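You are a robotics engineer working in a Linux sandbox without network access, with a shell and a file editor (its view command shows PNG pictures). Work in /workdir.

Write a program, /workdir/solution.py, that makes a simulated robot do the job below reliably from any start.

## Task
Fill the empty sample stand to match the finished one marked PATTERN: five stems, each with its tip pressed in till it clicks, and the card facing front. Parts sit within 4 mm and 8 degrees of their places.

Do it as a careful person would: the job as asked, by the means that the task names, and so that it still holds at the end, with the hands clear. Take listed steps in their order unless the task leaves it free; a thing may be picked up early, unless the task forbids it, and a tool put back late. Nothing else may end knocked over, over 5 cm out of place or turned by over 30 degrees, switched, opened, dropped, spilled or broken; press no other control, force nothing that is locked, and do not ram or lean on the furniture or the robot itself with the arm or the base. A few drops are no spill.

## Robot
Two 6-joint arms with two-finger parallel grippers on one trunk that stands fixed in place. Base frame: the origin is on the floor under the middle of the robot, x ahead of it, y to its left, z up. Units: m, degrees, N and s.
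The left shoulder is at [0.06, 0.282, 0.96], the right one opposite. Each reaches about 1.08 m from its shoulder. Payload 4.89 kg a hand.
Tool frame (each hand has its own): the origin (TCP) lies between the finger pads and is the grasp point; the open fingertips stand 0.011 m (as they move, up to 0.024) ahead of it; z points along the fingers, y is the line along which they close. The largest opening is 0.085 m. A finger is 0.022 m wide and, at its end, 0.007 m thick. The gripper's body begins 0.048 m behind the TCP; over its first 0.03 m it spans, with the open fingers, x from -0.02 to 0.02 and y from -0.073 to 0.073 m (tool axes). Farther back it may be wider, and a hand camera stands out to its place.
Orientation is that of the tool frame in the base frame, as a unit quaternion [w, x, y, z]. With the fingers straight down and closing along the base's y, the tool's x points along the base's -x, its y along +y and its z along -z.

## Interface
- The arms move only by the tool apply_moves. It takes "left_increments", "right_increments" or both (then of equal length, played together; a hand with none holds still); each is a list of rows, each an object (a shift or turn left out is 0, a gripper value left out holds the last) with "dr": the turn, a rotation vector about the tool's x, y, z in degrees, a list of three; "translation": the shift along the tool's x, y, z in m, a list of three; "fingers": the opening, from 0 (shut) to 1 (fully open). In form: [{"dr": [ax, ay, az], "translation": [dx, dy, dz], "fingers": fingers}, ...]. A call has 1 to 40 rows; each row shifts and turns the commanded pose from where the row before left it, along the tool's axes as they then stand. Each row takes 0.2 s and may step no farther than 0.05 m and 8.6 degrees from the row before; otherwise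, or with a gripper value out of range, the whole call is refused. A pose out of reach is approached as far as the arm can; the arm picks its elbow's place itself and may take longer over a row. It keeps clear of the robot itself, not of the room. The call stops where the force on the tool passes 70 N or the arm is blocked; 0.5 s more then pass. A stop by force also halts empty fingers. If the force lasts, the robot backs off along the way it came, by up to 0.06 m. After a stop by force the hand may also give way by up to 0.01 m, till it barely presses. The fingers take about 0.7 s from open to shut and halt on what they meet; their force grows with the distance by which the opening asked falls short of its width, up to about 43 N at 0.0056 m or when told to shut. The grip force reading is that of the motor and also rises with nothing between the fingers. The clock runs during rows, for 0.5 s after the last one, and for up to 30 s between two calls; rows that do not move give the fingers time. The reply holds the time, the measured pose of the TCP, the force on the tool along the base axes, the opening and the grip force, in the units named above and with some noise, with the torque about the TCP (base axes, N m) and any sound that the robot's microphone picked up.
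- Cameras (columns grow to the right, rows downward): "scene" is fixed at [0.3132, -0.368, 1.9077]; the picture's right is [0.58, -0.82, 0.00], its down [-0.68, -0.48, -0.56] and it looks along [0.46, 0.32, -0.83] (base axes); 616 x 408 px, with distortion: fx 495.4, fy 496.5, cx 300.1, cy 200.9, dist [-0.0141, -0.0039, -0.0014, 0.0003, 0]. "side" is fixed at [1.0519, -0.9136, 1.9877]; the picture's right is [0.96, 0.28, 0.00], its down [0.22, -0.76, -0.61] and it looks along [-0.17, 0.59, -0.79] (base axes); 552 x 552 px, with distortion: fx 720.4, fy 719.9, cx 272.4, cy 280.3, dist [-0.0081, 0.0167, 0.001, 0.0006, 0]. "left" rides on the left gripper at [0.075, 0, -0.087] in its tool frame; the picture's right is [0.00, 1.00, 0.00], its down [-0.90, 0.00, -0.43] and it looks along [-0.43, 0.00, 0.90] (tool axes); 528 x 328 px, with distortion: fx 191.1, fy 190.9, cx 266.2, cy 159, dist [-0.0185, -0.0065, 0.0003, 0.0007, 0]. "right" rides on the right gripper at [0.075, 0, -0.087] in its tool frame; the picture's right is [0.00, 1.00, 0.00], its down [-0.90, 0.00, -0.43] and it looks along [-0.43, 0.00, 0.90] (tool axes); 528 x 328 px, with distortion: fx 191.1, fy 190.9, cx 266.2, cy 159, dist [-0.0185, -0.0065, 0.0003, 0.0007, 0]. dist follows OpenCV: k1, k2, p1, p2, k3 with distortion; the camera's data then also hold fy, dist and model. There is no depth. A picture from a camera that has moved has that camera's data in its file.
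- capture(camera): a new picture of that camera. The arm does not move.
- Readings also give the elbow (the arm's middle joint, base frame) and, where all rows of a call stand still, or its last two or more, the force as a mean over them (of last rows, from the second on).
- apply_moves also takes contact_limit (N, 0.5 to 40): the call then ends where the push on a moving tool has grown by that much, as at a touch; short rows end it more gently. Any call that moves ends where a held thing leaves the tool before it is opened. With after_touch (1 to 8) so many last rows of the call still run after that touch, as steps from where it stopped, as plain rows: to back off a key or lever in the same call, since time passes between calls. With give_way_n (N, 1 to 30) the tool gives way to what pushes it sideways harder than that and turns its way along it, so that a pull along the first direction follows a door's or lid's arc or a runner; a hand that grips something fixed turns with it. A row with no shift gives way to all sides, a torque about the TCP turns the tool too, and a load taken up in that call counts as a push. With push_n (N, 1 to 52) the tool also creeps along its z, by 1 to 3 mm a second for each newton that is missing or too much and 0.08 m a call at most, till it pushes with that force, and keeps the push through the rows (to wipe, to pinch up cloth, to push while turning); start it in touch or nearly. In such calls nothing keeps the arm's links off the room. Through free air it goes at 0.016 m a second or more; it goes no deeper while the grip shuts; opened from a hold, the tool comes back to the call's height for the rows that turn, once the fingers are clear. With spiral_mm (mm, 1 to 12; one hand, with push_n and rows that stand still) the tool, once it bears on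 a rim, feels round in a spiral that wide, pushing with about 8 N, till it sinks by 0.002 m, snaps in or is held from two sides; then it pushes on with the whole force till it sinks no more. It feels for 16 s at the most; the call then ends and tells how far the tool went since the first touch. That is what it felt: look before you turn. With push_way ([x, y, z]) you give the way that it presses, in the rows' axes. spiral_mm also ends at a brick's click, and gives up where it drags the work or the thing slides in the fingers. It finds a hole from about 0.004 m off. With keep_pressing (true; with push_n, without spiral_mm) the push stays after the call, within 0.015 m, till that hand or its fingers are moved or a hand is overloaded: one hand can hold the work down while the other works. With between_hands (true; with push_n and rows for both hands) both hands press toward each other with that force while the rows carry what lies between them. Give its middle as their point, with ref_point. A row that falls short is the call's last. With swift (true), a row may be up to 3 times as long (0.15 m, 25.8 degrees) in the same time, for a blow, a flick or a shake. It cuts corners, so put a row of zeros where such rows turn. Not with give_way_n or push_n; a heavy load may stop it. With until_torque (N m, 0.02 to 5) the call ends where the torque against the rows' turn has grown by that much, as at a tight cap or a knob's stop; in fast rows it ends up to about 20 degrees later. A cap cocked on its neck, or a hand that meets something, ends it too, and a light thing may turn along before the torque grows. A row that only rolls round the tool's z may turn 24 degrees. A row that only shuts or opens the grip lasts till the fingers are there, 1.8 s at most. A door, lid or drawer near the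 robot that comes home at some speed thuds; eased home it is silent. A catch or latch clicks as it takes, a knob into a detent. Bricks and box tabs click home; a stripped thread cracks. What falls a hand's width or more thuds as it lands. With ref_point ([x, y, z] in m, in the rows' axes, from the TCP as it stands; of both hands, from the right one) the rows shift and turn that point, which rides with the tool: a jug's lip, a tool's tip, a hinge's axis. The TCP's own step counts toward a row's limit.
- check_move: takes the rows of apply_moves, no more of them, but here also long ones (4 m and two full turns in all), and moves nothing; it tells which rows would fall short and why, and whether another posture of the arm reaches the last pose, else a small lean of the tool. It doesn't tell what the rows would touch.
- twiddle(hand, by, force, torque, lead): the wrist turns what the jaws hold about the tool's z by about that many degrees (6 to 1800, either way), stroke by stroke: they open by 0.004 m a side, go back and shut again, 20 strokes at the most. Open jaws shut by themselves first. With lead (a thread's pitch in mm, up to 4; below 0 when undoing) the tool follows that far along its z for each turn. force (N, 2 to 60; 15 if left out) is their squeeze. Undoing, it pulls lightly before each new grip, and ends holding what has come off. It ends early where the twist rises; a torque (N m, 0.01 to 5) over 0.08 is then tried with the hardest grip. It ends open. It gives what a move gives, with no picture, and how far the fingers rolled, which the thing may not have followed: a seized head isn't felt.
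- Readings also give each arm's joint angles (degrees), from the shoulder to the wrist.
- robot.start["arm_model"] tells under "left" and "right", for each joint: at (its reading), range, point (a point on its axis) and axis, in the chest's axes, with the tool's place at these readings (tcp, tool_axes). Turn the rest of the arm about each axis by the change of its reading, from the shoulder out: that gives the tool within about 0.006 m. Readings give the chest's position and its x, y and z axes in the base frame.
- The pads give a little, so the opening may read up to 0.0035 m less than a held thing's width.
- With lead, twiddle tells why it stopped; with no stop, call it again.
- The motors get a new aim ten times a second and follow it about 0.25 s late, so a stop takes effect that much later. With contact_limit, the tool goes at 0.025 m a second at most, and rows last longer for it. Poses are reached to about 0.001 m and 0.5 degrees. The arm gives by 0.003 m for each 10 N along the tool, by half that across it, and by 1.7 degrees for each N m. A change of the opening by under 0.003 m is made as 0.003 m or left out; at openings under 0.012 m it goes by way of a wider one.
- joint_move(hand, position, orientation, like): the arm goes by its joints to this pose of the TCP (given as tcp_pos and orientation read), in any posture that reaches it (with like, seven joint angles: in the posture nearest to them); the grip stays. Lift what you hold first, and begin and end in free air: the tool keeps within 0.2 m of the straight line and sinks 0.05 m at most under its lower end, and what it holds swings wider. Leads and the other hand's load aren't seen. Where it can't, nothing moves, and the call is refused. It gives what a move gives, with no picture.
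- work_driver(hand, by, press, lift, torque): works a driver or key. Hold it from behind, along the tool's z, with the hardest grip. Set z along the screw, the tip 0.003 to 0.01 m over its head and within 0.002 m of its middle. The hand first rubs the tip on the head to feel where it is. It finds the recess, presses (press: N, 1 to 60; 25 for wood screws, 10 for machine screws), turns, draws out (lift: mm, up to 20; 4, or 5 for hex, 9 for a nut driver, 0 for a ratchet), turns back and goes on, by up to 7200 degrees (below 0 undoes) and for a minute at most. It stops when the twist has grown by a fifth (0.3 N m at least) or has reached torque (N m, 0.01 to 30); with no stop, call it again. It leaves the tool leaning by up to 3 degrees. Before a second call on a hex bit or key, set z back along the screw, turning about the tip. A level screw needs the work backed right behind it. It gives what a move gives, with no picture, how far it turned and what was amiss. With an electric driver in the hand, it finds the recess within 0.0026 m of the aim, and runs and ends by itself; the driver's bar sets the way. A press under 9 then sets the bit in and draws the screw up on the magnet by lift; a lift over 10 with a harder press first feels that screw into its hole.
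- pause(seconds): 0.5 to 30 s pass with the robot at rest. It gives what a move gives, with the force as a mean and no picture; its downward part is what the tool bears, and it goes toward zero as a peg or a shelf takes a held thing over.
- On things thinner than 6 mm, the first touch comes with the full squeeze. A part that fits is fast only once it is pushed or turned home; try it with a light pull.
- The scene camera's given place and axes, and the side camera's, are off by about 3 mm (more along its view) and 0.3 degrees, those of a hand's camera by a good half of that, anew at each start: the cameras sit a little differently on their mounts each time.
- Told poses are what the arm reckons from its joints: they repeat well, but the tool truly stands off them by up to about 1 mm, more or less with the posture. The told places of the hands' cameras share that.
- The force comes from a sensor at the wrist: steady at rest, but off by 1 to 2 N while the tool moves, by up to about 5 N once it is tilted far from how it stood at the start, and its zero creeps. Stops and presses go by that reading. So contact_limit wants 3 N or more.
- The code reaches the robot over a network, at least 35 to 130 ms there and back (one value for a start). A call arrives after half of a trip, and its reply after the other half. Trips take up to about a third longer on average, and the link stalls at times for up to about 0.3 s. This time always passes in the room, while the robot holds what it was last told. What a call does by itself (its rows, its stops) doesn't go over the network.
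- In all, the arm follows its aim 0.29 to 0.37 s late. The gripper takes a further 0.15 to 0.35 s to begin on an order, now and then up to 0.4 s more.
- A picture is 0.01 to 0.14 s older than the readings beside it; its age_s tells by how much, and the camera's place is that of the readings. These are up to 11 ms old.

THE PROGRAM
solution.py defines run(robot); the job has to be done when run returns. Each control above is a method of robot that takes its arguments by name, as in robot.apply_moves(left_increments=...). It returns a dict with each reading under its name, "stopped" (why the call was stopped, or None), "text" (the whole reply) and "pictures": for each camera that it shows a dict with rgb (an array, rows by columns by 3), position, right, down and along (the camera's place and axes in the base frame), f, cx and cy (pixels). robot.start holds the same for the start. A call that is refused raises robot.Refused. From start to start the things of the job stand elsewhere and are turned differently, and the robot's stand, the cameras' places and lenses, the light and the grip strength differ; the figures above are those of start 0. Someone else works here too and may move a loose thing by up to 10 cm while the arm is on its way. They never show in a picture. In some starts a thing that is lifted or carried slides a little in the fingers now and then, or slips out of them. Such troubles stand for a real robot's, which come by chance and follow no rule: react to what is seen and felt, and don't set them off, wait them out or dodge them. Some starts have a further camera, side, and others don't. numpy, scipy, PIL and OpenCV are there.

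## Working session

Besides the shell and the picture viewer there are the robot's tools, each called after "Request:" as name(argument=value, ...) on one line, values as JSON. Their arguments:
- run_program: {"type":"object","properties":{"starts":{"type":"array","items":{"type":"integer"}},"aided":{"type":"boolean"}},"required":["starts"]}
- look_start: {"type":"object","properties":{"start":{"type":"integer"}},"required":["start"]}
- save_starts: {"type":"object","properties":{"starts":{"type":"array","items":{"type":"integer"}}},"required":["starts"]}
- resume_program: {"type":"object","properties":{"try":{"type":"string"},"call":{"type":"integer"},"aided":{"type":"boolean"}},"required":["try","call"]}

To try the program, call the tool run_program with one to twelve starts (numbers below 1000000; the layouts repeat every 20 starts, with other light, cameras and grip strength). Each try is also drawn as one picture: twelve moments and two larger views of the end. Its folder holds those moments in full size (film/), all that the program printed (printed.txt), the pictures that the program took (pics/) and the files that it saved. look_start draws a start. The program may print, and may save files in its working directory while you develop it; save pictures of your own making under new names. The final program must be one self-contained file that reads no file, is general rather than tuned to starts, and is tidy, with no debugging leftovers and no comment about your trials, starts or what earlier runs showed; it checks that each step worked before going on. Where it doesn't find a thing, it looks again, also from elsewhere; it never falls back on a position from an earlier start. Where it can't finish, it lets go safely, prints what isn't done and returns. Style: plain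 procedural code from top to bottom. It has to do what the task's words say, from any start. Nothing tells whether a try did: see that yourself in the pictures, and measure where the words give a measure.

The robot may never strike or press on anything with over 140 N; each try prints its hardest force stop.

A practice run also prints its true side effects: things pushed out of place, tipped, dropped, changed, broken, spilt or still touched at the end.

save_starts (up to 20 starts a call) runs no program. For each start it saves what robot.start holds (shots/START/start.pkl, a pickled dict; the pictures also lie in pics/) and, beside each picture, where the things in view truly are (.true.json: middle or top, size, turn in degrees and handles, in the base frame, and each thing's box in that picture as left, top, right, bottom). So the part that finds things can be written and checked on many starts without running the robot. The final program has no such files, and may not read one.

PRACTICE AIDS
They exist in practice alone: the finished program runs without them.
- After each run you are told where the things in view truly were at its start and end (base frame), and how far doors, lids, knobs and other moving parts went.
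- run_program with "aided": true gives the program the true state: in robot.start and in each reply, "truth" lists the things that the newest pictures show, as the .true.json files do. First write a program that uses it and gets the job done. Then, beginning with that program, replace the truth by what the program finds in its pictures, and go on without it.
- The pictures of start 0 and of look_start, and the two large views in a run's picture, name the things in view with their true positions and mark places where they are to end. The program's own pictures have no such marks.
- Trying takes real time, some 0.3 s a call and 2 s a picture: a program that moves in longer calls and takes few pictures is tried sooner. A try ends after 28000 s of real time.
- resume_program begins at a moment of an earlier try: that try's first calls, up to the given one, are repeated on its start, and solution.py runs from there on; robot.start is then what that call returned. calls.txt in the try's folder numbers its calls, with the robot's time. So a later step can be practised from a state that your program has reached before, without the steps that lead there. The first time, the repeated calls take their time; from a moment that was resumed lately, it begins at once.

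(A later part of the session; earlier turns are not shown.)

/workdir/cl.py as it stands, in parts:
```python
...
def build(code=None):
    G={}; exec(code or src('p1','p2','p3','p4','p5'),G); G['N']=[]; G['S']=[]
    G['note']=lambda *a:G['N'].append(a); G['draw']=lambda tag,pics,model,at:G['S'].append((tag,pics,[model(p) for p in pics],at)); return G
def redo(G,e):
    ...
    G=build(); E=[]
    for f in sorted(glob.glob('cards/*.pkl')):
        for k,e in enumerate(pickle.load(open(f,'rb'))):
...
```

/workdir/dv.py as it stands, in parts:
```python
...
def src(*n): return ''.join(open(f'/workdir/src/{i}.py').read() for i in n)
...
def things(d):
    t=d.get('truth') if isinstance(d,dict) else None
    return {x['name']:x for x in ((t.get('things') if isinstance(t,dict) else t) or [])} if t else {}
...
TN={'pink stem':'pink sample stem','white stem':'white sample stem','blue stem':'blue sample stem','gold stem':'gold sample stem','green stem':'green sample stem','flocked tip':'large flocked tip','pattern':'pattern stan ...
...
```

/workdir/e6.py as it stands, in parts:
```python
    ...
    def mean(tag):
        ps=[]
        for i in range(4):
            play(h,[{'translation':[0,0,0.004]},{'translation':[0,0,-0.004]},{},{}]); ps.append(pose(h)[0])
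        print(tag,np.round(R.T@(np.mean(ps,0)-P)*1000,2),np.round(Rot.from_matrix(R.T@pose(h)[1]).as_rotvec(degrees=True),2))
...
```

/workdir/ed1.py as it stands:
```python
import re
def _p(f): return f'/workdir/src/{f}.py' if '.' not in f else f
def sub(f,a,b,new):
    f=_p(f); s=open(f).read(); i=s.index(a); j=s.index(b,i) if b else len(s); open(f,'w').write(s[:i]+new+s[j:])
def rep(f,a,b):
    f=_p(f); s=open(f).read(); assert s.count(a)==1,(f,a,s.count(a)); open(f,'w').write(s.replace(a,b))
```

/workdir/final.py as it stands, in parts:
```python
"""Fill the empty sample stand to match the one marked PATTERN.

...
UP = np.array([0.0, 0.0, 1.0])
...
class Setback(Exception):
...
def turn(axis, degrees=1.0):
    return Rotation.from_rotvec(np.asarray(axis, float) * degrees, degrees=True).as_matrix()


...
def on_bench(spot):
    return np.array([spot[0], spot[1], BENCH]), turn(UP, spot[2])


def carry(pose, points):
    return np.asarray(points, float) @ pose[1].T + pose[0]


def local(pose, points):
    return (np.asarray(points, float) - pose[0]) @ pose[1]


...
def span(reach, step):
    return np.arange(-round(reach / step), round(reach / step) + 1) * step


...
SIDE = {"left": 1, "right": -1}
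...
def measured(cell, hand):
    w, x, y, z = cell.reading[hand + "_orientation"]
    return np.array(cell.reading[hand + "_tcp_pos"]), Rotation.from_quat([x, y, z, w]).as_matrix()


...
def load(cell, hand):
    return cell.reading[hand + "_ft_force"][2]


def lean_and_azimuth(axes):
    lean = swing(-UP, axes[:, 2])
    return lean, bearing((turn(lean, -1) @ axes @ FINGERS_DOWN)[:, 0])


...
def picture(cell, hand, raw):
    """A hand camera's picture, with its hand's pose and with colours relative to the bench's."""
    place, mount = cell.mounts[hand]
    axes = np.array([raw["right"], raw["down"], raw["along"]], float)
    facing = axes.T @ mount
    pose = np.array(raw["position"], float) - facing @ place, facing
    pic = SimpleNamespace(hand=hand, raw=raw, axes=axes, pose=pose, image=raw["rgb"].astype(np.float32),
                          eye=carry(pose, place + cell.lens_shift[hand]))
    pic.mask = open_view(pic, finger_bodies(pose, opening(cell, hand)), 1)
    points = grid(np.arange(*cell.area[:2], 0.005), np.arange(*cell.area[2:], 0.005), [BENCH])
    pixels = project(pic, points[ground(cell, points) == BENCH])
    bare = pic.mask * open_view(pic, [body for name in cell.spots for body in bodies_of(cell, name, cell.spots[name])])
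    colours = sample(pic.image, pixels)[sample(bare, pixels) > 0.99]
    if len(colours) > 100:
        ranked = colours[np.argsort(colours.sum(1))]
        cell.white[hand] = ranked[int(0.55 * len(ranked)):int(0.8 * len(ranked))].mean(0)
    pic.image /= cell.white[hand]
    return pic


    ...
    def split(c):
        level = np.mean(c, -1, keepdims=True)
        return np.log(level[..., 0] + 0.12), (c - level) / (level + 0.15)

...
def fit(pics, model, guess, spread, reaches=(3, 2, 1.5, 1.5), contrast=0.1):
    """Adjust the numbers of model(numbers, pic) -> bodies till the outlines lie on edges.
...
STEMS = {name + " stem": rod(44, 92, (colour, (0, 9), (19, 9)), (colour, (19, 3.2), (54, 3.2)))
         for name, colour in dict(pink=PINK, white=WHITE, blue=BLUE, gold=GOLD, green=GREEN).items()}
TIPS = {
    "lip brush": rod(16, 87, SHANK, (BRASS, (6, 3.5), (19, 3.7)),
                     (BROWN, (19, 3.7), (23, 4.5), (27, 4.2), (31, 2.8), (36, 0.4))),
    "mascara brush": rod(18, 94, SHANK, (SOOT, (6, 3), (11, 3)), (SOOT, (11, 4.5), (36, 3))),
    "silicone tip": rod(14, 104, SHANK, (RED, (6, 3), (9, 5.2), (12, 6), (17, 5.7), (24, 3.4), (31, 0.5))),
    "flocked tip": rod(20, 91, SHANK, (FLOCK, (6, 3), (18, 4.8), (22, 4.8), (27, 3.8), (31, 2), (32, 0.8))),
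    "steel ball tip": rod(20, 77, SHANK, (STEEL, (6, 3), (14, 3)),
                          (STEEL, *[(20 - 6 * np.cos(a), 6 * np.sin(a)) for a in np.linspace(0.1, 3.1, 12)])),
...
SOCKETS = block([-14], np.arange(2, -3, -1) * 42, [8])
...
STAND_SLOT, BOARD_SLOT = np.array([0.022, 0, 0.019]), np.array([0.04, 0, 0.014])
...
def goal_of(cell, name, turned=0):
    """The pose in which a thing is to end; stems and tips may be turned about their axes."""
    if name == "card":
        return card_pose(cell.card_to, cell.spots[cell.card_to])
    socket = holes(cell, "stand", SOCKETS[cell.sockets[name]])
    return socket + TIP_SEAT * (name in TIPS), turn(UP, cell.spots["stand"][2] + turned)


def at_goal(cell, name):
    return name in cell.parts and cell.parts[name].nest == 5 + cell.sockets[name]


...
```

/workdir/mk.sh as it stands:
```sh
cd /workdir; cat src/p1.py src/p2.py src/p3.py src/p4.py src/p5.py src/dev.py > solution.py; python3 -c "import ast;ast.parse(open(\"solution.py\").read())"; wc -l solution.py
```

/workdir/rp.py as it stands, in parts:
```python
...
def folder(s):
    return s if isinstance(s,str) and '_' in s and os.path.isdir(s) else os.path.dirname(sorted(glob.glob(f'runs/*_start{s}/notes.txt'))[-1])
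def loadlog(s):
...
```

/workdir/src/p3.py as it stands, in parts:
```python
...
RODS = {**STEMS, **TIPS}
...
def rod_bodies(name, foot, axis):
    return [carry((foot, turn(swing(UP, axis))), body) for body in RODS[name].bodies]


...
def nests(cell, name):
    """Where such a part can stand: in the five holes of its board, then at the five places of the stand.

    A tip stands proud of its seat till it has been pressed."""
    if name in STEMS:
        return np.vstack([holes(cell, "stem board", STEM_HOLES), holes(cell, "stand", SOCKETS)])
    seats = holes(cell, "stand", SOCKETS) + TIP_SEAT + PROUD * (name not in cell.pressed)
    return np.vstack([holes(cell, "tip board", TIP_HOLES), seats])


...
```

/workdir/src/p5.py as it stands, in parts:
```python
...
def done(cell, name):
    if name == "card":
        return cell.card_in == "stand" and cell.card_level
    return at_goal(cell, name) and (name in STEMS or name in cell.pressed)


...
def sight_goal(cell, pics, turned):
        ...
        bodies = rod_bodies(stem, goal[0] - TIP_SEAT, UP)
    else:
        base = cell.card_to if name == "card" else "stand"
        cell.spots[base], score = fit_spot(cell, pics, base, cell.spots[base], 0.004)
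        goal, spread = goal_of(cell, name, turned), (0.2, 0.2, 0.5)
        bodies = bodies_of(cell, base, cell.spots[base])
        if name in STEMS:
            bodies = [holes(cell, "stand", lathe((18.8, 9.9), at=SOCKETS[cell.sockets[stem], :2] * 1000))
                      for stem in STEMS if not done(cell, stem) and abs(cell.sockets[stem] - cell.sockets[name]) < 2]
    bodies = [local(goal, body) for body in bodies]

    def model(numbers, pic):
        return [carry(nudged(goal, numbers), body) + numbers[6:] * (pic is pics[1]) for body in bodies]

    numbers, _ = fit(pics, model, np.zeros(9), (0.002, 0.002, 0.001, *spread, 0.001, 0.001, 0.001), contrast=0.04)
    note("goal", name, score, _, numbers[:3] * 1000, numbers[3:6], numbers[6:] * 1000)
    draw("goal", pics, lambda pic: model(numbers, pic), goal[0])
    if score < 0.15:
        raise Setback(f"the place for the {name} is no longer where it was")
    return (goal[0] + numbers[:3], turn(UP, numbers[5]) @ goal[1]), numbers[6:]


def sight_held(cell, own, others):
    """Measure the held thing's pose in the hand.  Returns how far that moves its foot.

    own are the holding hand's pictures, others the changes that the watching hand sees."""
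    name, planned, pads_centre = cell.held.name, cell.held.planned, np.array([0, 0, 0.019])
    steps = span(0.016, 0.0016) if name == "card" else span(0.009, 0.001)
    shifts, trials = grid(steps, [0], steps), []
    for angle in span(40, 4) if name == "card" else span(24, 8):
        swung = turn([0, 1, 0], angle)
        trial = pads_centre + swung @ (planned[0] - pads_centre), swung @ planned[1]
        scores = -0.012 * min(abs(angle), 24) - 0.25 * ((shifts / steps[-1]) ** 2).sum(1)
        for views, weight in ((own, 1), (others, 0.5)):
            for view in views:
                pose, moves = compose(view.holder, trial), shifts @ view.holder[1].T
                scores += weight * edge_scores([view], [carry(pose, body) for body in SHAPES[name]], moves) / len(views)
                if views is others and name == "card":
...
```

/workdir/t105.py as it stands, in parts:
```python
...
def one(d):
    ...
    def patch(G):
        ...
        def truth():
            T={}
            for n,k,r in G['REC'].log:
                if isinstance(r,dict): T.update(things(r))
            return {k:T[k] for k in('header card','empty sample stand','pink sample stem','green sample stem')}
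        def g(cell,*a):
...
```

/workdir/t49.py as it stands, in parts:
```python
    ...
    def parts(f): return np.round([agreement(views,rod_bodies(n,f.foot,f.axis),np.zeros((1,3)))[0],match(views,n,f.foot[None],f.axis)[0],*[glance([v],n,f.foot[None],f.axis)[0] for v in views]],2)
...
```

```bash
cd /workdir; export OMP_NUM_THREADS=1 OPENBLAS_NUM_THREADS=1; cat > t108.py <<'E'
from rp import *
exec(open('final.py').read())
np.set_printoptions(precision=4,suppress=True)
for d in ['runs/042_start277']:
    L=pickle.load(open(d+'/log.pkl','rb')); c=SimpleNamespace(reading=L[0][2]); h='right'
    print(L[0][2]['pictures'][h],L[0][2]['right_tcp_pos'],L[0][2]['right_orientation'])
    m0=local(measured(c,h),L[0][2]['pictures'][h]['position'])*1000
    for i,(n,k,r) in enumerate(L[1:],1):
        if n=='capture':
            if k['camera']==h and (i<60 or i%2):
                P=measured(c,h); raw=r['pictures'][h]; m=local(P,raw['position'])*1000; lean,az=lean_and_azimuth(P[1])
                print(i,(m-m0).round(1),'world',((m-m0)@P[1].T).round(1),P[0].round(2),'lean',round(np.linalg.norm(lean)),'az',round(az),'open',c.reading[h+'_opening'])
        elif isinstance(r,dict): c.reading=r
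E
python3 t108.py
```

```text
{'position': array([ 0.468 , -0.1361,  1.1418]), 'right': array([0.0006, 1.    , 0.0005]), 'down': array([ 0.9031, -0.0007,  0.4295]), 'along': array([ 0.4295,  0.0002, -0.9031]), 'f': 191.1, 'cx': 266.2, 'cy': 159.0, 'fy': 190.9, 'dist': array([-0.0185, -0.0065,  0.0003,  0.0007,  0.    ]), 'model': 'radial', 'age_s': 0.032} [0.5434, -0.1367, 1.0529] [0.0, 0.0, 1.0, 0.0]
9 [-0.4 -0.3  0.1] world [ 0.4 -0.3  0. ] [ 0.58 -0.16  0.98] lean 15 az 0 open 0.0853
11 [-0.5 -0.1  0.1] world [ 0.5 -0.1  0. ] [ 0.58 -0.4   0.98] lean 15 az 0 open 0.0853
23 [-0.8 -0.3  0. ] world [ 0.8 -0.3  0.3] [ 0.72 -0.15  0.91] lean 25 az 0 open 0.0853
25 [ 0.2 -0.2  0.3] world [-0.1 -0.2 -0.3] [ 0.84 -0.15  0.92] lean 10 az 0 open 0.0853
27 [-0.2 -0.1  0.3] world [ 0.2 -0.1 -0.3] [ 0.84 -0.35  0.92] lean 10 az 0 open 0.0853
29 [-0.5  0.1  0.7] world [ 0.8  0.1 -0.4] [ 0.72 -0.35  0.91] lean 25 az 0 open 0.0853
39 [-1.1 -0.2  0.6] world [ 0.2  1.3 -0.2] [ 0.7  -0.18  0.86] lean 20 az 90 open 0.02
41 [-1.3 -0.1  0.4] world [1.  0.8 0.4] [ 0.73 -0.25  0.86] lean 35 az 45 open 0.02
43 [-0.7 -0.8  0.1] world [-0.1 -1.   0.3] [ 0.73 -0.23  0.86] lean 35 az -45 open 0.02
45 [-1.3 -0.   0.5] world [ 0.   1.4 -0. ] [ 0.8  -0.31  0.86] lean 20 az 90 open 0.02
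47 [-1.3 -0.   0.5] world [1.  0.9 0.3] [ 0.83 -0.38  0.86] lean 35 az 45 open 0.02
49 [-0.9 -0.9  0.4] world [-0.9 -1.   0.2] [ 0.74 -0.39  0.86] lean 35 az -90 open 0.02
63 [-1.3 -0.1  0.8] world [1.2 0.6 0.6] [0.86 0.03 0.87] lean 57 az 29 open 0.02
69 [-1.4 -0.   0.8] world [1.2 0.7 0.7] [0.86 0.03 0.87] lean 57 az 29 open 0.02
89 [-1.2  0.1  0.7] world [0.8 1.  0.4] [ 0.89 -0.01  0.89] lean 50 az 44 open 0.02
109 [-1.  -0.2  0.8] world [1.  0.7 0.2] [ 0.9  -0.06  0.9 ] lean 50 az 44 open 0.02
115 [-1.3  0.1  0.6] world [0.9 1.  0.6] [ 0.9  -0.06  0.9 ] lean 50 az 44 open 0.02
135 [-1.4 -0.2  0.8] world [1.3 0.9 0.5] [ 0.91 -0.1   0.89] lean 50 az 44 open 0.02
155 [-1.2 -0.2  0.9] world [1.2 0.9 0.3] [ 0.91 -0.14  0.89] lean 49 az 44 open 0.02
161 [-1.  -0.   1.1] world [1.1 1.  0. ] [ 0.92 -0.14  0.89] lean 49 az 44 open 0.02
167 [-1.  -0.   1.1] world [1.1 1.  0. ] [ 0.92 -0.14  0.89] lean 49 az 44 open 0.02
189 [-1.4 -0.2  1.1] world [1.3 1.  0.8] [0.84 0.04 0.9 ] lean 64 az 42 open 0.02
195 [-1.4 -0.2  1.1] world [1.3 0.9 0.8] [0.84 0.04 0.9 ] lean 64 az 42 open 0.02
211 [-0.8 -0.1  0.4] world [ 0.1  0.8 -0.4] [ 0.8  -0.37  0.81] lean 1 az 93 open 0.0499
245 [-1.6 -0.2  0.7] world [1.  1.2 0.7] [0.81 0.07 0.85] lean 48 az 58 open 0.0112
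277 [-1.2  0.   0.6] world [0.7 1.1 0.3] [0.83 0.03 0.86] lean 40 az 57 open 0.0104
295 [-0.8  0.   0.5] world [0.9 0.  0.1] [ 0.77 -0.24  0.83] lean 40 az 0 open 0.0497
305 [-1.2 -0.4  0.7] world [1.1 0.9 0.2] [ 0.84 -0.01  0.89] lean 40 az 57 open 0.012
311 [-1.2  0.1  0.4] world [0.5 1.1 0.5] [ 0.84 -0.01  0.85] lean 40 az 58 open 0.012
339 [-1.4 -0.1  0.6] world [0.8 1.2 0.5] [ 0.84 -0.06  0.85] lean 44 az 57 open 0.0073
371 [-1.4 -0.4  1.1] world [ 0.1  1.8 -0.1] [0.88 0.03 0.89] lean 35 az 102 open 0.0021
```

```bash
cd /workdir; export OMP_NUM_THREADS=1 OPENBLAS_NUM_THREADS=1; cat > t109.py <<'E'
# true offset at the first peck against the camera/TCP disagreement
from rp import *
exec(open('final.py').read())
STEM={'mascara brush':'pink','silicone tip':'white','flocked tip':'blue','steel ball tip':'gold','lip brush':'green'}
R={}
for d in sorted(sum((glob.glob(f'runs/{p}_start*') for p in sys.argv[1:]),[])):
    if not os.path.exists(d+'/log.pkl'): continue
    L=pickle.load(open(d+'/log.pkl','rb')); N=[l.rstrip().split(' ',1) for l in open(d+'/notes.txt') if l[0].isdigit()]
    c=SimpleNamespace(reading=L[0][2]); m0={h:local(measured(c,h),L[0][2]['pictures'][h]['position']) for h in SIDE}
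    T={}; TT=[]; D={}; DD=[]
    for n,k,r in L:
        if isinstance(r,dict):
            T={**T,**things(r)}
            if n=='capture': h=k['camera']; P=measured(c,h); D={**D,h:((r['pictures'][h]['position']-carry(P,m0[h]))*1000,P)}
            else: c.reading=r
        TT.append(T); DD.append(D)
    name=None
    for j,(i,t) in enumerate(N):
        i=int(i)
        if t.startswith('pick '): hand='right' if ' right ' in t else 'left'; name=t[5:].split(' '+hand)[0]
        if t.startswith('peck') and name:
            T=TT[i]; s=T['empty sample stand']; st=on_bench((*s['centre'][:2],s['yaw']+90)); a=np.array(T[TN.get(name,name)]['centre'])
            if name in TIPS: b=T[STEM[name]+' sample stem']['centre']
            elif name=='card': b=carry(st,STAND_SLOT)
            else: b=carry(st,SOCKETS[list(STEMS).index(name)])
            de,P=DD[i][hand]; fr=turn(UP,lean_and_azimuth(P[1])[1])
            cnt=0
            for _,u in N[j:]:
                if u.startswith(('pick ','SETBACK')): break
                cnt+=u.startswith('peck')
            R.setdefault(('tip' if name in TIPS else 'stem' if name in STEMS else 'card',hand),[]).append(np.r_[((a-b)*1000@fr)[:2],(de@fr)[:2],cnt]); name=None
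for k,v in sorted(R.items()):
    v=np.array(v); v=v[abs(v[:,:2]).max(1)<6]; r=v[:,:2]-v[:,2:4]
    print(k,len(v),'offset mean',v[:,:2].mean(0).round(2),'rms',np.sqrt((v[:,:2]**2).mean(0)).round(2),'delta mean',v[:,2:4].mean(0).round(2),'| offset-delta mean',r.mean(0).round(2),'rms',np.sqrt((r**2).mean(0)).round(2),'slope',[round(np.polyfit(v[:,2+a],v[:,a],1)[0],2) for a in(0,1)],'pecks',v[:,4].mean().round(2))
E
python3 t109.py 034 036 037 038 039 040 041 042 044
```

```text
('card', 'left') 15 offset mean [0.77 0.48] rms [1.33 0.86] delta mean [0.69 0.27] | offset-delta mean [0.08 0.21] rms [1.03 0.62] slope [np.float64(0.91), np.float64(1.77)] pecks 2.4
('card', 'right') 71 offset mean [-0.36 -0.22] rms [1.54 1.01] delta mean [0.22 0.13] | offset-delta mean [-0.58 -0.34] rms [1.24 0.92] slope [np.float64(1.43), np.float64(0.84)] pecks 2.94
('stem', 'left') 306 offset mean [-0.05  0.12] rms [0.9  0.73] delta mean [-0.2  -0.05] | offset-delta mean [0.15 0.17] rms [0.86 0.73] slope [np.float64(1.12), np.float64(0.6)] pecks 1.0
('stem', 'right') 11 offset mean [2.39 0.19] rms [2.86 0.8 ] delta mean [0.85 0.06] | offset-delta mean [1.54 0.13] rms [2.11 0.72] slope [np.float64(2.63), np.float64(0.76)] pecks 1.0
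('tip', 'left') 16 offset mean [-0.08  0.13] rms [0.78 0.68] delta mean [-0.24 -0.02] | offset-delta mean [0.16 0.15] rms [0.58 0.63] slope [np.float64(1.45), np.float64(0.82)] pecks 1.12
('tip', 'right') 295 offset mean [0.79 0.19] rms [1.1  0.76] delta mean [0.94 0.  ] | offset-delta mean [-0.15  0.18] rms [0.7  0.75] slope [np.float64(0.86), np.float64(0.51)] pecks 1.09
```

```bash
cd /workdir; export OMP_NUM_THREADS=1 OPENBLAS_NUM_THREADS=1; cat > e203.py <<'E'
from ed1 import *
rep('p2','''    facing = axes.T @ mount
    pose = np.array(raw["position"], float) - facing @ place, facing
''','''    pose = measured(cell, hand)[0], axes.T @ mount
''')
E
python3 e203.py; cat > t110.py <<'E'
# moves the stored card pictures into the TCP's frame
from rp import *
for f in sorted(glob.glob('cards/*.pkl')):
    L=pickle.load(open('runs/'+f[6:-4]+'/log.pkl','rb')); M={}; last=L[0][2]
    for n,k,r in L:
        if n=='capture': M[tuple(r['pictures'][k['camera']]['position'])]=np.array(last[k['camera']+'_tcp_pos'])
        elif isinstance(r,dict): last=r
    E=pickle.load(open(f,'rb'))
    for e in E:
        for p,w,T in e['pics']:
            d=M[tuple(p.raw['position'])]-p.pose[0]; p.pose=(p.pose[0]+d,p.pose[1]); p.eye=p.eye+d
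    pickle.dump(E,open(f,'wb'))
E
python3 t110.py; cat > t111.py <<'E'
from cl import *
base=src('p1','p2','p3','p4','p5').replace('span(40, 4) if name == "card"','span(4, 4) if name == "card"').replace('span(0.016, 0.0016) if','span(0.0096, 0.0016) if')
def R(*pairs):
    s=base
    for a,b in pairs: assert s.count(a)==1,a; s=s.replace(a,b)
    return s
wide=('0.001, 0.001, 0.001), contrast=0.04)','0.001, 0.001, 0.001), (5, 4, 3, 2, 1.5), contrast=0.04)')
strong=('0.001, 0.001, 0.001), contrast=0.04)','0.001, 0.001, 0.001), (4, 3, 2, 1.5), contrast=0.3)')
stems=('''        if name in STEMS:
            bodies = [holes''','''        if name == "card":
            bodies += [body for part in RODS if at_goal(cell, part) for body in rod_bodies(part, cell.parts[part].foot * 0 + goal_of(cell, part)[0], UP)]
        if name in STEMS:
            bodies = [holes''')
V={'base':R(),'wide':R(wide),'strong':R(strong),'stems':R(stems),'stems+strong':R(stems,strong)}
Gs={k:build(V[k]) for k in sys.argv[1:]}; E={k:[] for k in Gs}
for f in sorted(glob.glob('cards/*.pkl')):
    for e in pickle.load(open(f,'rb')):
        for k,G in Gs.items(): E[k].append(redo(G,e)[0])
for k,v in E.items():
    v=np.array(v); print(k,'mean',v.mean(0).round(2),'rms',np.sqrt((v**2).mean(0)).round(2),'>1.5',(abs(v)>1.5).sum(0),'max',abs(v).max(0).round(1))
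E
(python3 t111.py base wide strong > o1.txt 2>&1 &); python3 t111.py stems stems+strong; sleep 60; cat o1.txt
```

```text
stems mean [ 0.3  -0.26 -0.49] rms [0.88 0.81 0.91] >1.5 [3 3 7] max [4.1 2.8 3.2]
stems+strong mean [ 0.37 -0.31 -0.65] rms [0.73 0.77 0.89] >1.5 [2 3 7] max [2.1 1.9 1.9]
base mean [ 0.3  -0.22 -0.74] rms [0.88 0.87 1.08] >1.5 [ 3  5 11] max [4.1 3.2 3.1]
wide mean [ 0.36 -0.36 -0.82] rms [0.69 0.94 1.06] >1.5 [ 1  5 13] max [2.  3.5 2.5]
strong mean [ 0.37 -0.29 -0.82] rms [0.71 0.83 1.03] >1.5 [ 2  4 11] max [2.1 3.1 2.2]
```

```bash
cd /workdir; export OMP_NUM_THREADS=1 OPENBLAS_NUM_THREADS=1; cat > e204.py <<'E'
from ed1 import *
rep('p5','''abs(cell.sockets[stem] - cell.sockets[name]) < 2]
''','''abs(cell.sockets[stem] - cell.sockets[name]) < 2]
        elif base == "stand":
            bodies += [body for part in RODS if done(cell, part)
                       for body in rod_bodies(part, goal_of(cell, part)[0], UP)]
''')
rep('p5','''    numbers, _ = fit(pics, model, np.zeros(9), (0.002, 0.002, 0.001, *spread, 0.001, 0.001, 0.001), contrast=0.04)
''','''    reaches, contrast = ((4, 3, 2, 1.5), 0.3) if name == "card" else ((3, 2, 1.5, 1.5), 0.04)
    numbers, _ = fit(pics, model, np.zeros(9), (0.002, 0.002, 0.001, *spread, 0.001, 0.001, 0.001), reaches, contrast)
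''')
rep('dev','SKEW=7;','SKEW=2;')
E
python3 e204.py; sh mk.sh; python3 fin.py
```

```text
2257 solution.py
2140 lines
```

Request:
run_program(starts=[289,290,291,292,293,294,295,296,297,301], aided=true)

```text
start 289: the program ran to its end; ended at 931 s after 471 calls; force stops 0; side effects: none; picture: runs/045_start289/film.png
truly, at the start (base frame, m): empty sample stand middle [0.763, -0.012, 0.765], turned -83.0 degrees; header card middle [0.806, -0.28, 0.808], turned -90.0 degrees; pink sample stem middle [0.666, 0.195, 0.784], turned -79.0 degrees; white sample stem middle [0.639, 0.331, 0.784], turned -79.0 degrees; blue sample stem middle [0.675, 0.149, 0.784], turned -79.0 degrees; gold sample stem middle [0.648, 0.285, 0.784], turned -79.0 degrees; green sample stem middle [0.657, 0.24, 0.784], turned -79.0 degrees; mascara brush middle [0.655, 0.011, 0.754], turned 132.0 degrees; silicone tip middle [0.694, -0.44, 0.756], turned 35.0 degrees; large flocked tip middle [0.668, -0.385, 0.755], turned -144.0 degrees; steel ball tip middle [0.731, -0.28, 0.771], turned -90.0 degrees; lip brush middle [0.653, -0.317, 0.754], turned -146.0 degrees; tip board middle [0.766, -0.28, 0.765], turned -90.0 degrees; stem board middle [0.657, 0.24, 0.756], turned -79.0 degrees; pattern stand middle [0.787, 0.283, 0.803], turned -95.0 degrees; finished wand middle [0.947, -0.297, 0.763], turned 96.0 degrees
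truly, at the end (base frame, m): empty sample stand middle [0.766, -0.011, 0.765], turned -84.0 degrees; header card middle [0.789, -0.009, 0.813], turned -84.0 degrees; pink sample stem middle [0.744, 0.071, 0.785], turned -116.0 degrees; white sample stem middle [0.748, 0.029, 0.785], turned -87.0 degrees; blue sample stem middle [0.752, -0.013, 0.785], turned -86.0 degrees; gold sample stem middle [0.757, -0.055, 0.785], turned -77.0 degrees; green sample stem middle [0.761, -0.096, 0.785], turned -81.0 degrees; mascara brush middle [0.744, 0.071, 0.824], turned -159.0 degrees; silicone tip middle [0.748, 0.029, 0.821], turned -104.0 degrees; large flocked tip middle [0.752, -0.013, 0.822], turned -165.0 degrees; steel ball tip middle [0.757, -0.055, 0.819], turned -39.0 degrees; lip brush middle [0.761, -0.096, 0.824], turned -62.0 degrees; tip tray middle [0.695, 0.619, 0.757], turned 0.0 degrees; flocked tip middle [0.738, 0.608, 0.757], turned -75.0 degrees; flocked tip middle [0.734, 0.617, 0.757], turned -81.0 degrees; flocked tip middle [0.739, 0.629, 0.757], turned -78.0 degrees
truly, parts that move: right press trigger slides from 0 (shut) to 3 (open) mm: -0 at the start, -0 to -0 on the way, -0 at the end; staking pin slides from 0 (shut) to 6 (open) mm: -0 at the start, -0 to -0 on the way, -0 at the end
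The stand matches the pattern.

start 290: the program ran to its end; ended at 900 s after 456 calls; force stops 0; side effects: none; picture: runs/045_start290/film.png
truly, at the start (base frame, m): empty sample stand middle [0.699, -0.056, 0.765], turned -87.0 degrees; header card middle [0.757, -0.348, 0.808], turned -86.0 degrees; pink sample stem middle [0.617, 0.146, 0.784], turned -88.0 degrees; white sample stem middle [0.612, 0.284, 0.784], turned -88.0 degrees; blue sample stem middle [0.618, 0.099, 0.784], turned -88.0 degrees; gold sample stem middle [0.614, 0.238, 0.784], turned -88.0 degrees; green sample stem middle [0.615, 0.192, 0.784], turned -88.0 degrees; mascara brush middle [0.776, -0.121, 0.754], turned -123.0 degrees; silicone tip middle [0.709, -0.483, 0.756], turned -6.0 degrees; large flocked tip middle [0.685, -0.395, 0.774], turned -86.0 degrees; steel ball tip middle [0.682, -0.354, 0.771], turned -86.0 degrees; lip brush middle [0.769, -0.197, 0.754], turned -176.0 degrees; tip board middle [0.717, -0.351, 0.765], turned -86.0 degrees; stem board middle [0.615, 0.192, 0.756], turned -88.0 degrees; pattern stand middle [0.739, 0.226, 0.803], turned -83.0 degrees; applicator wand middle [0.859, 0.386, 0.763], turned 179.0 degrees
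truly, at the end (base frame, m): empty sample stand middle [0.702, -0.056, 0.765], turned -86.0 degrees; header card middle [0.724, -0.053, 0.813], turned -86.0 degrees; pink sample stem middle [0.683, 0.028, 0.785], turned -131.0 degrees; white sample stem middle [0.684, -0.015, 0.785], turned -101.0 degrees; blue sample stem middle [0.688, -0.057, 0.785], turned -100.0 degrees; gold sample stem middle [0.69, -0.099, 0.785], turned -99.0 degrees; green sample stem middle [0.693, -0.141, 0.785], turned -101.0 degrees; mascara brush middle [0.683, 0.028, 0.824], turned -154.0 degrees; silicone tip middle [0.684, -0.015, 0.821], turned 162.0 degrees; large flocked tip middle [0.688, -0.057, 0.822], turned -37.0 degrees; steel ball tip middle [0.69, -0.099, 0.819], turned -37.0 degrees; lip brush middle [0.693, -0.141, 0.824], turned -109.0 degrees; flocked tip middle [0.594, 0.578, 0.757], turned -6.0 degrees; tip tray middle [0.645, 0.569, 0.757], turned 0.0 degrees; flocked tip middle [0.646, 0.588, 0.757], turned 109.0 degrees; flocked tip middle [0.669, 0.58, 0.757], turned 152.0 degrees
truly, parts that move: right press trigger slides from 0 (shut) to 3 (open) mm: -0 at the start, -0 to -0 on the way, -0 at the end; staking pin slides from 0 (shut) to 6 (open) mm: -0 at the start, -0 to -0 on the way, -0 at the end
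The stand matches the pattern.

start 291: the program ran to its end; ended at 918 s after 450 calls; force stops 0; side effects: none; picture: runs/045_start291/film.png
truly, at the start (base frame, m): empty sample stand middle [0.884, 0.022, 0.765], turned -76.0 degrees; header card middle [0.899, -0.241, 0.808], turned -87.0 degrees; pink sample stem middle [0.761, 0.255, 0.784], turned -78.0 degrees; white sample stem middle [0.733, 0.391, 0.784], turned -78.0 degrees; blue sample stem middle [0.77, 0.21, 0.784], turned -78.0 degrees; gold sample stem middle [0.742, 0.345, 0.784], turned -78.0 degrees; green sample stem middle [0.751, 0.3, 0.784], turned -78.0 degrees; mascara brush middle [0.879, -0.45, 0.754], turned -137.0 degrees; stem board middle [0.751, 0.3, 0.756], turned -78.0 degrees; tip board middle [0.859, -0.243, 0.765], turned -87.0 degrees
truly, at the end (base frame, m): empty sample stand middle [0.885, 0.021, 0.765], turned -77.0 degrees; header card middle [0.91, 0.027, 0.813], turned -77.0 degrees; pink sample stem middle [0.853, 0.1, 0.785], turned -109.0 degrees; white sample stem middle [0.862, 0.058, 0.785], turned -77.0 degrees; blue sample stem middle [0.872, 0.017, 0.785], turned -79.0 degrees; gold sample stem middle [0.881, -0.024, 0.785], turned -77.0 degrees; green sample stem middle [0.89, -0.064, 0.785], turned -78.0 degrees; mascara brush middle [0.853, 0.1, 0.824], turned 174.0 degrees; silicone tip middle [0.862, 0.058, 0.821], turned -52.0 degrees; large flocked tip middle [0.872, 0.017, 0.822], turned -24.0 degrees; steel ball tip middle [0.881, -0.024, 0.819], turned -28.0 degrees; lip brush middle [0.89, -0.064, 0.824], turned -119.0 degrees; stem board middle [0.751, 0.3, 0.756], turned -78.0 degrees
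truly, parts that move: right press trigger slides from 0 (shut) to 3 (open) mm: -0 at the start, -0 to -0 on the way, -0 at the end; staking pin slides from 0 (shut) to 6 (open) mm: -0 at the start, -0 to -0 on the way, -0 at the end; right press air lever turns from 90 (shut) to 0 (open) degrees: 0 at the start, 0 to 0 on the way, 0 at the end
The stand matches the pattern.

start 292: the program ran to its end; ended at 834 s after 450 calls; force stops 0; side effects: none; picture: runs/045_start292/film.png
truly, at the start (base frame, m): empty sample stand middle [0.768, -0.098, 0.765], turned -97.0 degrees; header card middle [0.801, -0.341, 0.808], turned -83.0 degrees; pink sample stem middle [0.64, 0.172, 0.784], turned -113.0 degrees; white sample stem middle [0.695, 0.299, 0.784], turned -113.0 degrees; blue sample stem middle [0.622, 0.13, 0.784], turned -113.0 degrees; gold sample stem middle [0.677, 0.257, 0.784], turned -113.0 degrees; green sample stem middle [0.659, 0.214, 0.784], turned -113.0 degrees; mascara brush middle [0.704, 0.073, 0.754], turned 113.0 degrees; silicone tip middle [0.737, -0.434, 0.773], turned -83.0 degrees; large flocked tip middle [0.732, -0.392, 0.774], turned -83.0 degrees; steel ball tip middle [0.727, -0.35, 0.771], turned -83.0 degrees; lip brush middle [0.671, -0.101, 0.754], turned -127.0 degrees; stem board middle [0.659, 0.214, 0.756], turned -113.0 degrees; tip board middle [0.761, -0.346, 0.765], turned -83.0 degrees; pattern stand middle [0.809, 0.176, 0.803], turned -91.0 degrees; staking pin middle [0.935, 0.089, 0.796], slid to -0.0 (shut 0.0, open 0.006)
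truly, at the end (base frame, m): empty sample stand middle [0.775, -0.099, 0.765], turned -97.0 degrees; header card middle [0.797, -0.102, 0.813], turned -97.0 degrees; pink sample stem middle [0.772, -0.014, 0.785], turned -166.0 degrees; white sample stem middle [0.766, -0.056, 0.785], turned -137.0 degrees; blue sample stem middle [0.761, -0.097, 0.785], turned -136.0 degrees; gold sample stem middle [0.755, -0.138, 0.785], turned -136.0 degrees; green sample stem middle [0.75, -0.181, 0.785], turned -136.0 degrees; mascara brush middle [0.772, -0.014, 0.824], turned 150.0 degrees; silicone tip middle [0.766, -0.056, 0.821], turned -64.0 degrees; large flocked tip middle [0.761, -0.097, 0.822], turned -44.0 degrees; steel ball tip middle [0.755, -0.138, 0.819], turned -44.0 degrees; lip brush middle [0.75, -0.18, 0.824], turned -75.0 degrees; flocked tip middle [0.681, 0.573, 0.757], turned -70.0 degrees; tip tray middle [0.695, 0.569, 0.757], turned 0.0 degrees; flocked tip middle [0.734, 0.567, 0.757], turned -81.0 degrees; flocked tip middle [0.737, 0.558, 0.757], turned -75.0 degrees
truly, parts that move: staking pin slides from 0 (shut) to 6 (open) mm: -0 at the start, -0 to -0 on the way, -0 at the end; right press trigger slides from 0 (shut) to 3 (open) mm: -0 at the start, -0 to -0 on the way, -0 at the end
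The stand matches the pattern.

start 293: the program ran to its end; ended at 1044 s after 535 calls; force stops 0; side effects: none; picture: runs/045_start293/film.png
truly, at the start (base frame, m): empty sample stand middle [0.803, -0.083, 0.765], turned -79.0 degrees; header card middle [0.806, -0.38, 0.808], turned -90.0 degrees; pink sample stem middle [0.667, 0.096, 0.784], turned -93.0 degrees; white sample stem middle [0.675, 0.234, 0.784], turned -93.0 degrees; blue sample stem middle [0.665, 0.05, 0.784], turned -93.0 degrees; gold sample stem middle [0.672, 0.188, 0.784], turned -93.0 degrees; green sample stem middle [0.67, 0.142, 0.784], turned -93.0 degrees; mascara brush middle [0.609, -0.273, 0.754], turned 154.0 degrees; silicone tip middle [0.646, -0.533, 0.756], turned -129.0 degrees; large flocked tip middle [0.731, -0.422, 0.774], turned -90.0 degrees; steel ball tip middle [0.731, -0.38, 0.771], turned -90.0 degrees; lip brush middle [0.698, -0.523, 0.754], turned -40.0 degrees; stem board middle [0.67, 0.142, 0.756], turned -93.0 degrees; pattern stand middle [0.793, 0.171, 0.803], turned -99.0 degrees; tip board middle [0.766, -0.38, 0.765], turned -90.0 degrees; applicator wand middle [0.909, 0.336, 0.763], turned 179.0 degrees
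truly, at the end (base frame, m): empty sample stand middle [0.803, -0.084, 0.765], turned -80.0 degrees; header card middle [0.821, -0.081, 0.813], turned -80.0 degrees; pink sample stem middle [0.773, -0.003, 0.785], turned -127.0 degrees; white sample stem middle [0.782, -0.045, 0.785], turned -98.0 degrees; blue sample stem middle [0.789, -0.087, 0.785], turned -98.0 degrees; gold sample stem middle [0.796, -0.128, 0.785], turned -98.0 degrees; green sample stem middle [0.804, -0.169, 0.785], turned -98.0 degrees; mascara brush middle [0.773, -0.003, 0.824], turned -149.0 degrees; silicone tip middle [0.782, -0.044, 0.821], turned -155.0 degrees; large flocked tip middle [0.789, -0.087, 0.822], turned -35.0 degrees; steel ball tip middle [0.796, -0.128, 0.819], turned -34.0 degrees; lip brush middle [0.804, -0.169, 0.824], turned -146.0 degrees; tip tray middle [0.695, 0.519, 0.757], turned 0.0 degrees; mobile phone middle [0.7, 0.6, 0.754], turned -87.0 degrees; flocked tip middle [0.734, 0.517, 0.757], turned -81.0 degrees; flocked tip middle [0.737, 0.508, 0.757], turned -75.0 degrees
truly, parts that move: right press trigger slides from 0 (shut) to 3 (open) mm: -0 at the start, -0 to -0 on the way, -0 at the end; staking pin slides from 0 (shut) to 6 (open) mm: -0 at the start, -0 to -0 on the way, -0 at the end
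Setback: the lip brush is no longer where it was
Setback: the card would not go in
The stand matches the pattern.

start 294: the program ran to its end; ended at 962 s after 502 calls; force stops 0; side effects: none; picture: runs/045_start294/film.png
truly, at the start (base frame, m): empty sample stand middle [0.849, 0.088, 0.765], turned -78.0 degrees; header card middle [0.854, -0.173, 0.808], turned -99.0 degrees; pink sample stem middle [0.731, 0.299, 0.784], turned -90.0 degrees; white sample stem middle [0.731, 0.437, 0.784], turned -90.0 degrees; blue sample stem middle [0.731, 0.252, 0.784], turned -90.0 degrees; gold sample stem middle [0.731, 0.391, 0.784], turned -90.0 degrees; green sample stem middle [0.731, 0.345, 0.784], turned -90.0 degrees; mascara brush middle [0.694, -0.131, 0.754], turned 120.0 degrees; silicone tip middle [0.692, -0.326, 0.756], turned -19.0 degrees; large flocked tip middle [0.773, -0.202, 0.774], turned -99.0 degrees; steel ball tip middle [0.78, -0.161, 0.771], turned -99.0 degrees; lip brush middle [0.861, -0.343, 0.754], turned -120.0 degrees; stem board middle [0.731, 0.345, 0.756], turned -90.0 degrees; pattern stand middle [0.852, 0.352, 0.803], turned -92.0 degrees; tip tray middle [0.745, 0.719, 0.757], turned 0.0 degrees; applicator wand middle [0.959, 0.536, 0.763], turned 179.0 degrees
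truly, at the end (base frame, m): empty sample stand middle [0.85, 0.087, 0.765], turned -77.0 degrees; header card middle [0.874, 0.093, 0.813], turned -77.0 degrees; pink sample stem middle [0.818, 0.166, 0.785], turned -122.0 degrees; white sample stem middle [0.828, 0.125, 0.785], turned -93.0 degrees; blue sample stem middle [0.836, 0.084, 0.785], turned -93.0 degrees; gold sample stem middle [0.846, 0.043, 0.785], turned -92.0 degrees; green sample stem middle [0.854, 0.002, 0.785], turned -65.0 degrees; mascara brush middle [0.818, 0.166, 0.824], turned -102.0 degrees; silicone tip middle [0.828, 0.125, 0.821], turned -125.0 degrees; large flocked tip middle [0.836, 0.084, 0.822], turned -50.0 degrees; steel ball tip middle [0.846, 0.043, 0.819], turned -57.0 degrees; lip brush middle [0.854, 0.002, 0.824], turned -110.0 degrees; stem board middle [0.731, 0.345, 0.756], turned -90.0 degrees; tip tray middle [0.745, 0.719, 0.757], turned 0.0 degrees
truly, parts that move: right press trigger slides from 0 (shut) to 3 (open) mm: -0 at the start, -0 to -0 on the way, -0 at the end; staking pin slides from 0 (shut) to 6 (open) mm: -0 at the start, -0 to -0 on the way, -0 at the end
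Setback: the green stem slipped out of the fingers
Setback: the fingers did not get hold of the lip brush
The stand matches the pattern.

start 295: the program ran to its end; ended at 855 s after 452 calls; force stops 0; side effects: none; picture: runs/045_start295/film.png
truly, at the start (base frame, m): empty sample stand middle [0.683, -0.082, 0.765], turned -100.0 degrees; header card middle [0.706, -0.33, 0.808], turned -90.0 degrees; pink sample stem middle [0.581, 0.149, 0.784], turned -90.0 degrees; white sample stem middle [0.581, 0.287, 0.784], turned -90.0 degrees; blue sample stem middle [0.581, 0.102, 0.784], turned -90.0 degrees; gold sample stem middle [0.581, 0.241, 0.784], turned -90.0 degrees; green sample stem middle [0.581, 0.195, 0.784], turned -90.0 degrees; mascara brush middle [0.509, -0.166, 0.754], turned 164.0 degrees; silicone tip middle [0.584, -0.5, 0.756], turned 88.0 degrees; large flocked tip middle [0.631, -0.372, 0.774], turned -90.0 degrees; steel ball tip middle [0.631, -0.33, 0.771], turned -90.0 degrees; lip brush middle [0.569, -0.349, 0.754], turned -154.0 degrees; tip board middle [0.666, -0.33, 0.765], turned -90.0 degrees; pattern stand middle [0.673, 0.184, 0.803], turned -90.0 degrees; stem board middle [0.581, 0.195, 0.756], turned -90.0 degrees; finished wand middle [0.847, -0.347, 0.763], turned 96.0 degrees
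truly, at the end (base frame, m): empty sample stand middle [0.683, -0.083, 0.765], turned -100.0 degrees; header card middle [0.705, -0.088, 0.813], turned -100.0 degrees; pink sample stem middle [0.684, 0.003, 0.785], turned -116.0 degrees; white sample stem middle [0.677, -0.039, 0.785], turned -116.0 degrees; blue sample stem middle [0.669, -0.08, 0.785], turned -116.0 degrees; gold sample stem middle [0.662, -0.121, 0.785], turned -116.0 degrees; green sample stem middle [0.655, -0.163, 0.785], turned -115.0 degrees; mascara brush middle [0.684, 0.003, 0.824], turned -121.0 degrees; silicone tip middle [0.677, -0.039, 0.821], turned -151.0 degrees; large flocked tip middle [0.669, -0.08, 0.822], turned -55.0 degrees; steel ball tip middle [0.662, -0.121, 0.819], turned -55.0 degrees; lip brush middle [0.655, -0.163, 0.824], turned -167.0 degrees; tip tray middle [0.595, 0.569, 0.757], turned 0.0 degrees; mobile phone middle [0.6, 0.65, 0.754], turned -87.0 degrees; tip board middle [0.665, -0.33, 0.765], turned -90.0 degrees; stem board middle [0.581, 0.195, 0.756], turned -90.0 degrees
truly, parts that move: right press trigger slides from 0 (shut) to 3 (open) mm: -0 at the start, -0 to -0 on the way, -0 at the end; staking pin slides from 0 (shut) to 6 (open) mm: -0 at the start, -0 to -0 on the way, -0 at the end; right press air lever turns from 90 (shut) to 0 (open) degrees: 0 at the start, 0 to 0 on the way, 0 at the end
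Setback: the fingers did not get hold of the lip brush
The stand matches the pattern.

start 296: the program ran to its end; ended at 764 s after 403 calls; force stops 0; side effects: none; picture: runs/045_start296/film.png
truly, at the start (base frame, m): empty sample stand middle [0.798, -0.066, 0.765], turned -72.0 degrees; header card middle [0.856, -0.33, 0.808], turned -90.0 degrees; pink sample stem middle [0.717, 0.143, 0.784], turned -74.0 degrees; white sample stem middle [0.679, 0.276, 0.784], turned -74.0 degrees; blue sample stem middle [0.73, 0.099, 0.784], turned -74.0 degrees; gold sample stem middle [0.692, 0.232, 0.784], turned -74.0 degrees; green sample stem middle [0.705, 0.187, 0.784], turned -74.0 degrees; mascara brush middle [0.667, -0.291, 0.754], turned 169.0 degrees; silicone tip middle [0.718, -0.471, 0.756], turned 75.0 degrees; large flocked tip middle [0.781, -0.372, 0.774], turned -90.0 degrees; steel ball tip middle [0.781, -0.33, 0.771], turned -90.0 degrees; lip brush middle [0.693, -0.142, 0.754], turned 88.0 degrees; tip board middle [0.816, -0.33, 0.765], turned -90.0 degrees; stem board middle [0.705, 0.187, 0.756], turned -74.0 degrees; pattern stand middle [0.84, 0.19, 0.803], turned -84.0 degrees; finished wand middle [0.997, -0.281, 0.763], turned 88.0 degrees
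truly, at the end (base frame, m): empty sample stand middle [0.798, -0.066, 0.765], turned -72.0 degrees; header card middle [0.819, -0.058, 0.813], turned -72.0 degrees; pink sample stem middle [0.759, 0.01, 0.785], turned -96.0 degrees; white sample stem middle [0.772, -0.03, 0.785], turned -68.0 degrees; blue sample stem middle [0.785, -0.07, 0.785], turned -70.0 degrees; gold sample stem middle [0.798, -0.11, 0.785], turned -70.0 degrees; green sample stem middle [0.811, -0.15, 0.785], turned -70.0 degrees; mascara brush middle [0.759, 0.01, 0.824], turned -141.0 degrees; silicone tip middle [0.772, -0.03, 0.821], turned -117.0 degrees; large flocked tip middle [0.785, -0.07, 0.822], turned -10.0 degrees; steel ball tip middle [0.798, -0.11, 0.819], turned -27.0 degrees; lip brush middle [0.811, -0.15, 0.824], turned -97.0 degrees; flocked tip middle [0.704, 0.557, 0.757], turned -71.0 degrees; tip tray middle [0.745, 0.569, 0.757], turned 0.0 degrees; mobile phone middle [0.75, 0.65, 0.754], turned -87.0 degrees; flocked tip middle [0.784, 0.567, 0.757], turned -81.0 degrees
truly, parts that move: right press trigger slides from 0 (shut) to 3 (open) mm: -0 at the start, -0 to -0 on the way, -0 at the end; staking pin slides from 0 (shut) to 6 (open) mm: -0 at the start, -0 to -0 on the way, -0 at the end
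The stand matches the pattern.

start 297: the program ran to its end; ended at 1070 s after 520 calls; force stops 0; side effects: none; picture: runs/045_start297/film.png
truly, at the start (base frame, m): empty sample stand middle [0.849, 0.047, 0.765], turned -77.0 degrees; header card middle [0.853, -0.234, 0.808], turned -87.0 degrees; pink sample stem middle [0.719, 0.252, 0.784], turned -88.0 degrees; white sample stem middle [0.714, 0.39, 0.784], turned -88.0 degrees; blue sample stem middle [0.721, 0.206, 0.784], turned -88.0 degrees; gold sample stem middle [0.716, 0.344, 0.784], turned -88.0 degrees; green sample stem middle [0.718, 0.298, 0.784], turned -88.0 degrees; mascara brush middle [0.724, 0.086, 0.754], turned -144.0 degrees; silicone tip middle [0.799, -0.361, 0.756], turned -86.0 degrees; large flocked tip middle [0.78, -0.28, 0.774], turned -87.0 degrees; steel ball tip middle [0.778, -0.238, 0.771], turned -87.0 degrees; lip brush middle [0.697, -0.227, 0.754], turned -151.0 degrees; stem board middle [0.718, 0.298, 0.756], turned -88.0 degrees; tip board middle [0.813, -0.236, 0.765], turned -87.0 degrees; pattern stand middle [0.854, 0.334, 0.803], turned -87.0 degrees
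truly, at the end (base frame, m): empty sample stand middle [0.849, 0.046, 0.765], turned -78.0 degrees; header card middle [0.871, 0.05, 0.813], turned -78.0 degrees; pink sample stem middle [0.818, 0.125, 0.785], turned -120.0 degrees; white sample stem middle [0.826, 0.084, 0.785], turned -90.0 degrees; blue sample stem middle [0.836, 0.042, 0.785], turned -91.0 degrees; gold sample stem middle [0.845, 0.002, 0.785], turned -89.0 degrees; green sample stem middle [0.854, -0.039, 0.785], turned -90.0 degrees; mascara brush middle [0.818, 0.125, 0.824], turned 125.0 degrees; silicone tip middle [0.826, 0.084, 0.821], turned -145.0 degrees; large flocked tip middle [0.836, 0.042, 0.822], turned -29.0 degrees; steel ball tip middle [0.845, 0.002, 0.819], turned -29.0 degrees; lip brush middle [0.854, -0.039, 0.824], turned -99.0 degrees; stem board middle [0.718, 0.298, 0.756], turned -88.0 degrees; tip tray middle [0.745, 0.669, 0.757], turned 0.0 degrees
truly, parts that move: right press trigger slides from 0 (shut) to 3 (open) mm: -0 at the start, -0 to -0 on the way, -0 at the end; staking pin slides from 0 (shut) to 6 (open) mm: -0 at the start, -0 to -0 on the way, -0 at the end
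Setback: the silicone tip slipped out of the fingers
Setback: the lip brush is no longer where it was
The stand matches the pattern.

start 301: the program ran to its end; ended at 1077 s after 527 calls; force stops 0; side effects: none; picture: runs/045_start301/film.png
truly, at the start (base frame, m): empty sample stand middle [0.9, -0.025, 0.765], turned -91.0 degrees; header card middle [0.907, -0.28, 0.808], turned -91.0 degrees; pink sample stem middle [0.76, 0.177, 0.784], turned -83.0 degrees; white sample stem middle [0.742, 0.315, 0.784], turned -83.0 degrees; blue sample stem middle [0.765, 0.131, 0.784], turned -83.0 degrees; gold sample stem middle [0.748, 0.269, 0.784], turned -83.0 degrees; green sample stem middle [0.754, 0.223, 0.784], turned -83.0 degrees; mascara brush middle [0.945, -0.346, 0.754], turned -42.0 degrees; silicone tip middle [0.835, -0.456, 0.756], turned -117.0 degrees; large flocked tip middle [0.832, -0.321, 0.774], turned -91.0 degrees; steel ball tip middle [0.832, -0.279, 0.771], turned -91.0 degrees; lip brush middle [0.813, -0.126, 0.754], turned -156.0 degrees; stem board middle [0.754, 0.223, 0.756], turned -83.0 degrees; pattern stand middle [0.893, 0.244, 0.803], turned -92.0 degrees; staking pin middle [1.035, 0.139, 0.796], slid to -0.0 (shut 0.0, open 0.006); right press trigger middle [0.998, 0.073, 0.785], slid to -0.0 (shut 0.0, open 0.003)
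truly, at the end (base frame, m): empty sample stand middle [0.899, -0.026, 0.765], turned -91.0 degrees; header card middle [0.918, -0.025, 0.813], turned -91.0 degrees; pink sample stem middle [0.888, 0.058, 0.785], turned -137.0 degrees; white sample stem middle [0.887, 0.017, 0.785], turned -98.0 degrees; blue sample stem middle [0.886, -0.026, 0.785], turned -86.0 degrees; gold sample stem middle [0.884, -0.068, 0.785], turned -99.0 degrees; green sample stem middle [0.883, -0.11, 0.785], turned -99.0 degrees; mascara brush middle [0.888, 0.058, 0.824], turned 108.0 degrees; silicone tip middle [0.887, 0.017, 0.821], turned -23.0 degrees; large flocked tip middle [0.886, -0.026, 0.822], turned -47.0 degrees; steel ball tip middle [0.884, -0.068, 0.819], turned -46.0 degrees; lip brush middle [0.883, -0.11, 0.824], turned -114.0 degrees; tip tray middle [0.795, 0.619, 0.757], turned 0.0 degrees; flocked tip middle [0.795, 0.638, 0.757], turned 109.0 degrees
truly, parts that move: staking pin slides from 0 (shut) to 6 (open) mm: -0 at the start, -0 to -0 on the way, -0 at the end; right press trigger slides from 0 (shut) to 3 (open) mm: -0 at the start, -0 to -0 on the way, -0 at the end
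Setback: the silicone tip is no longer where it was
The stand matches the pattern.
```

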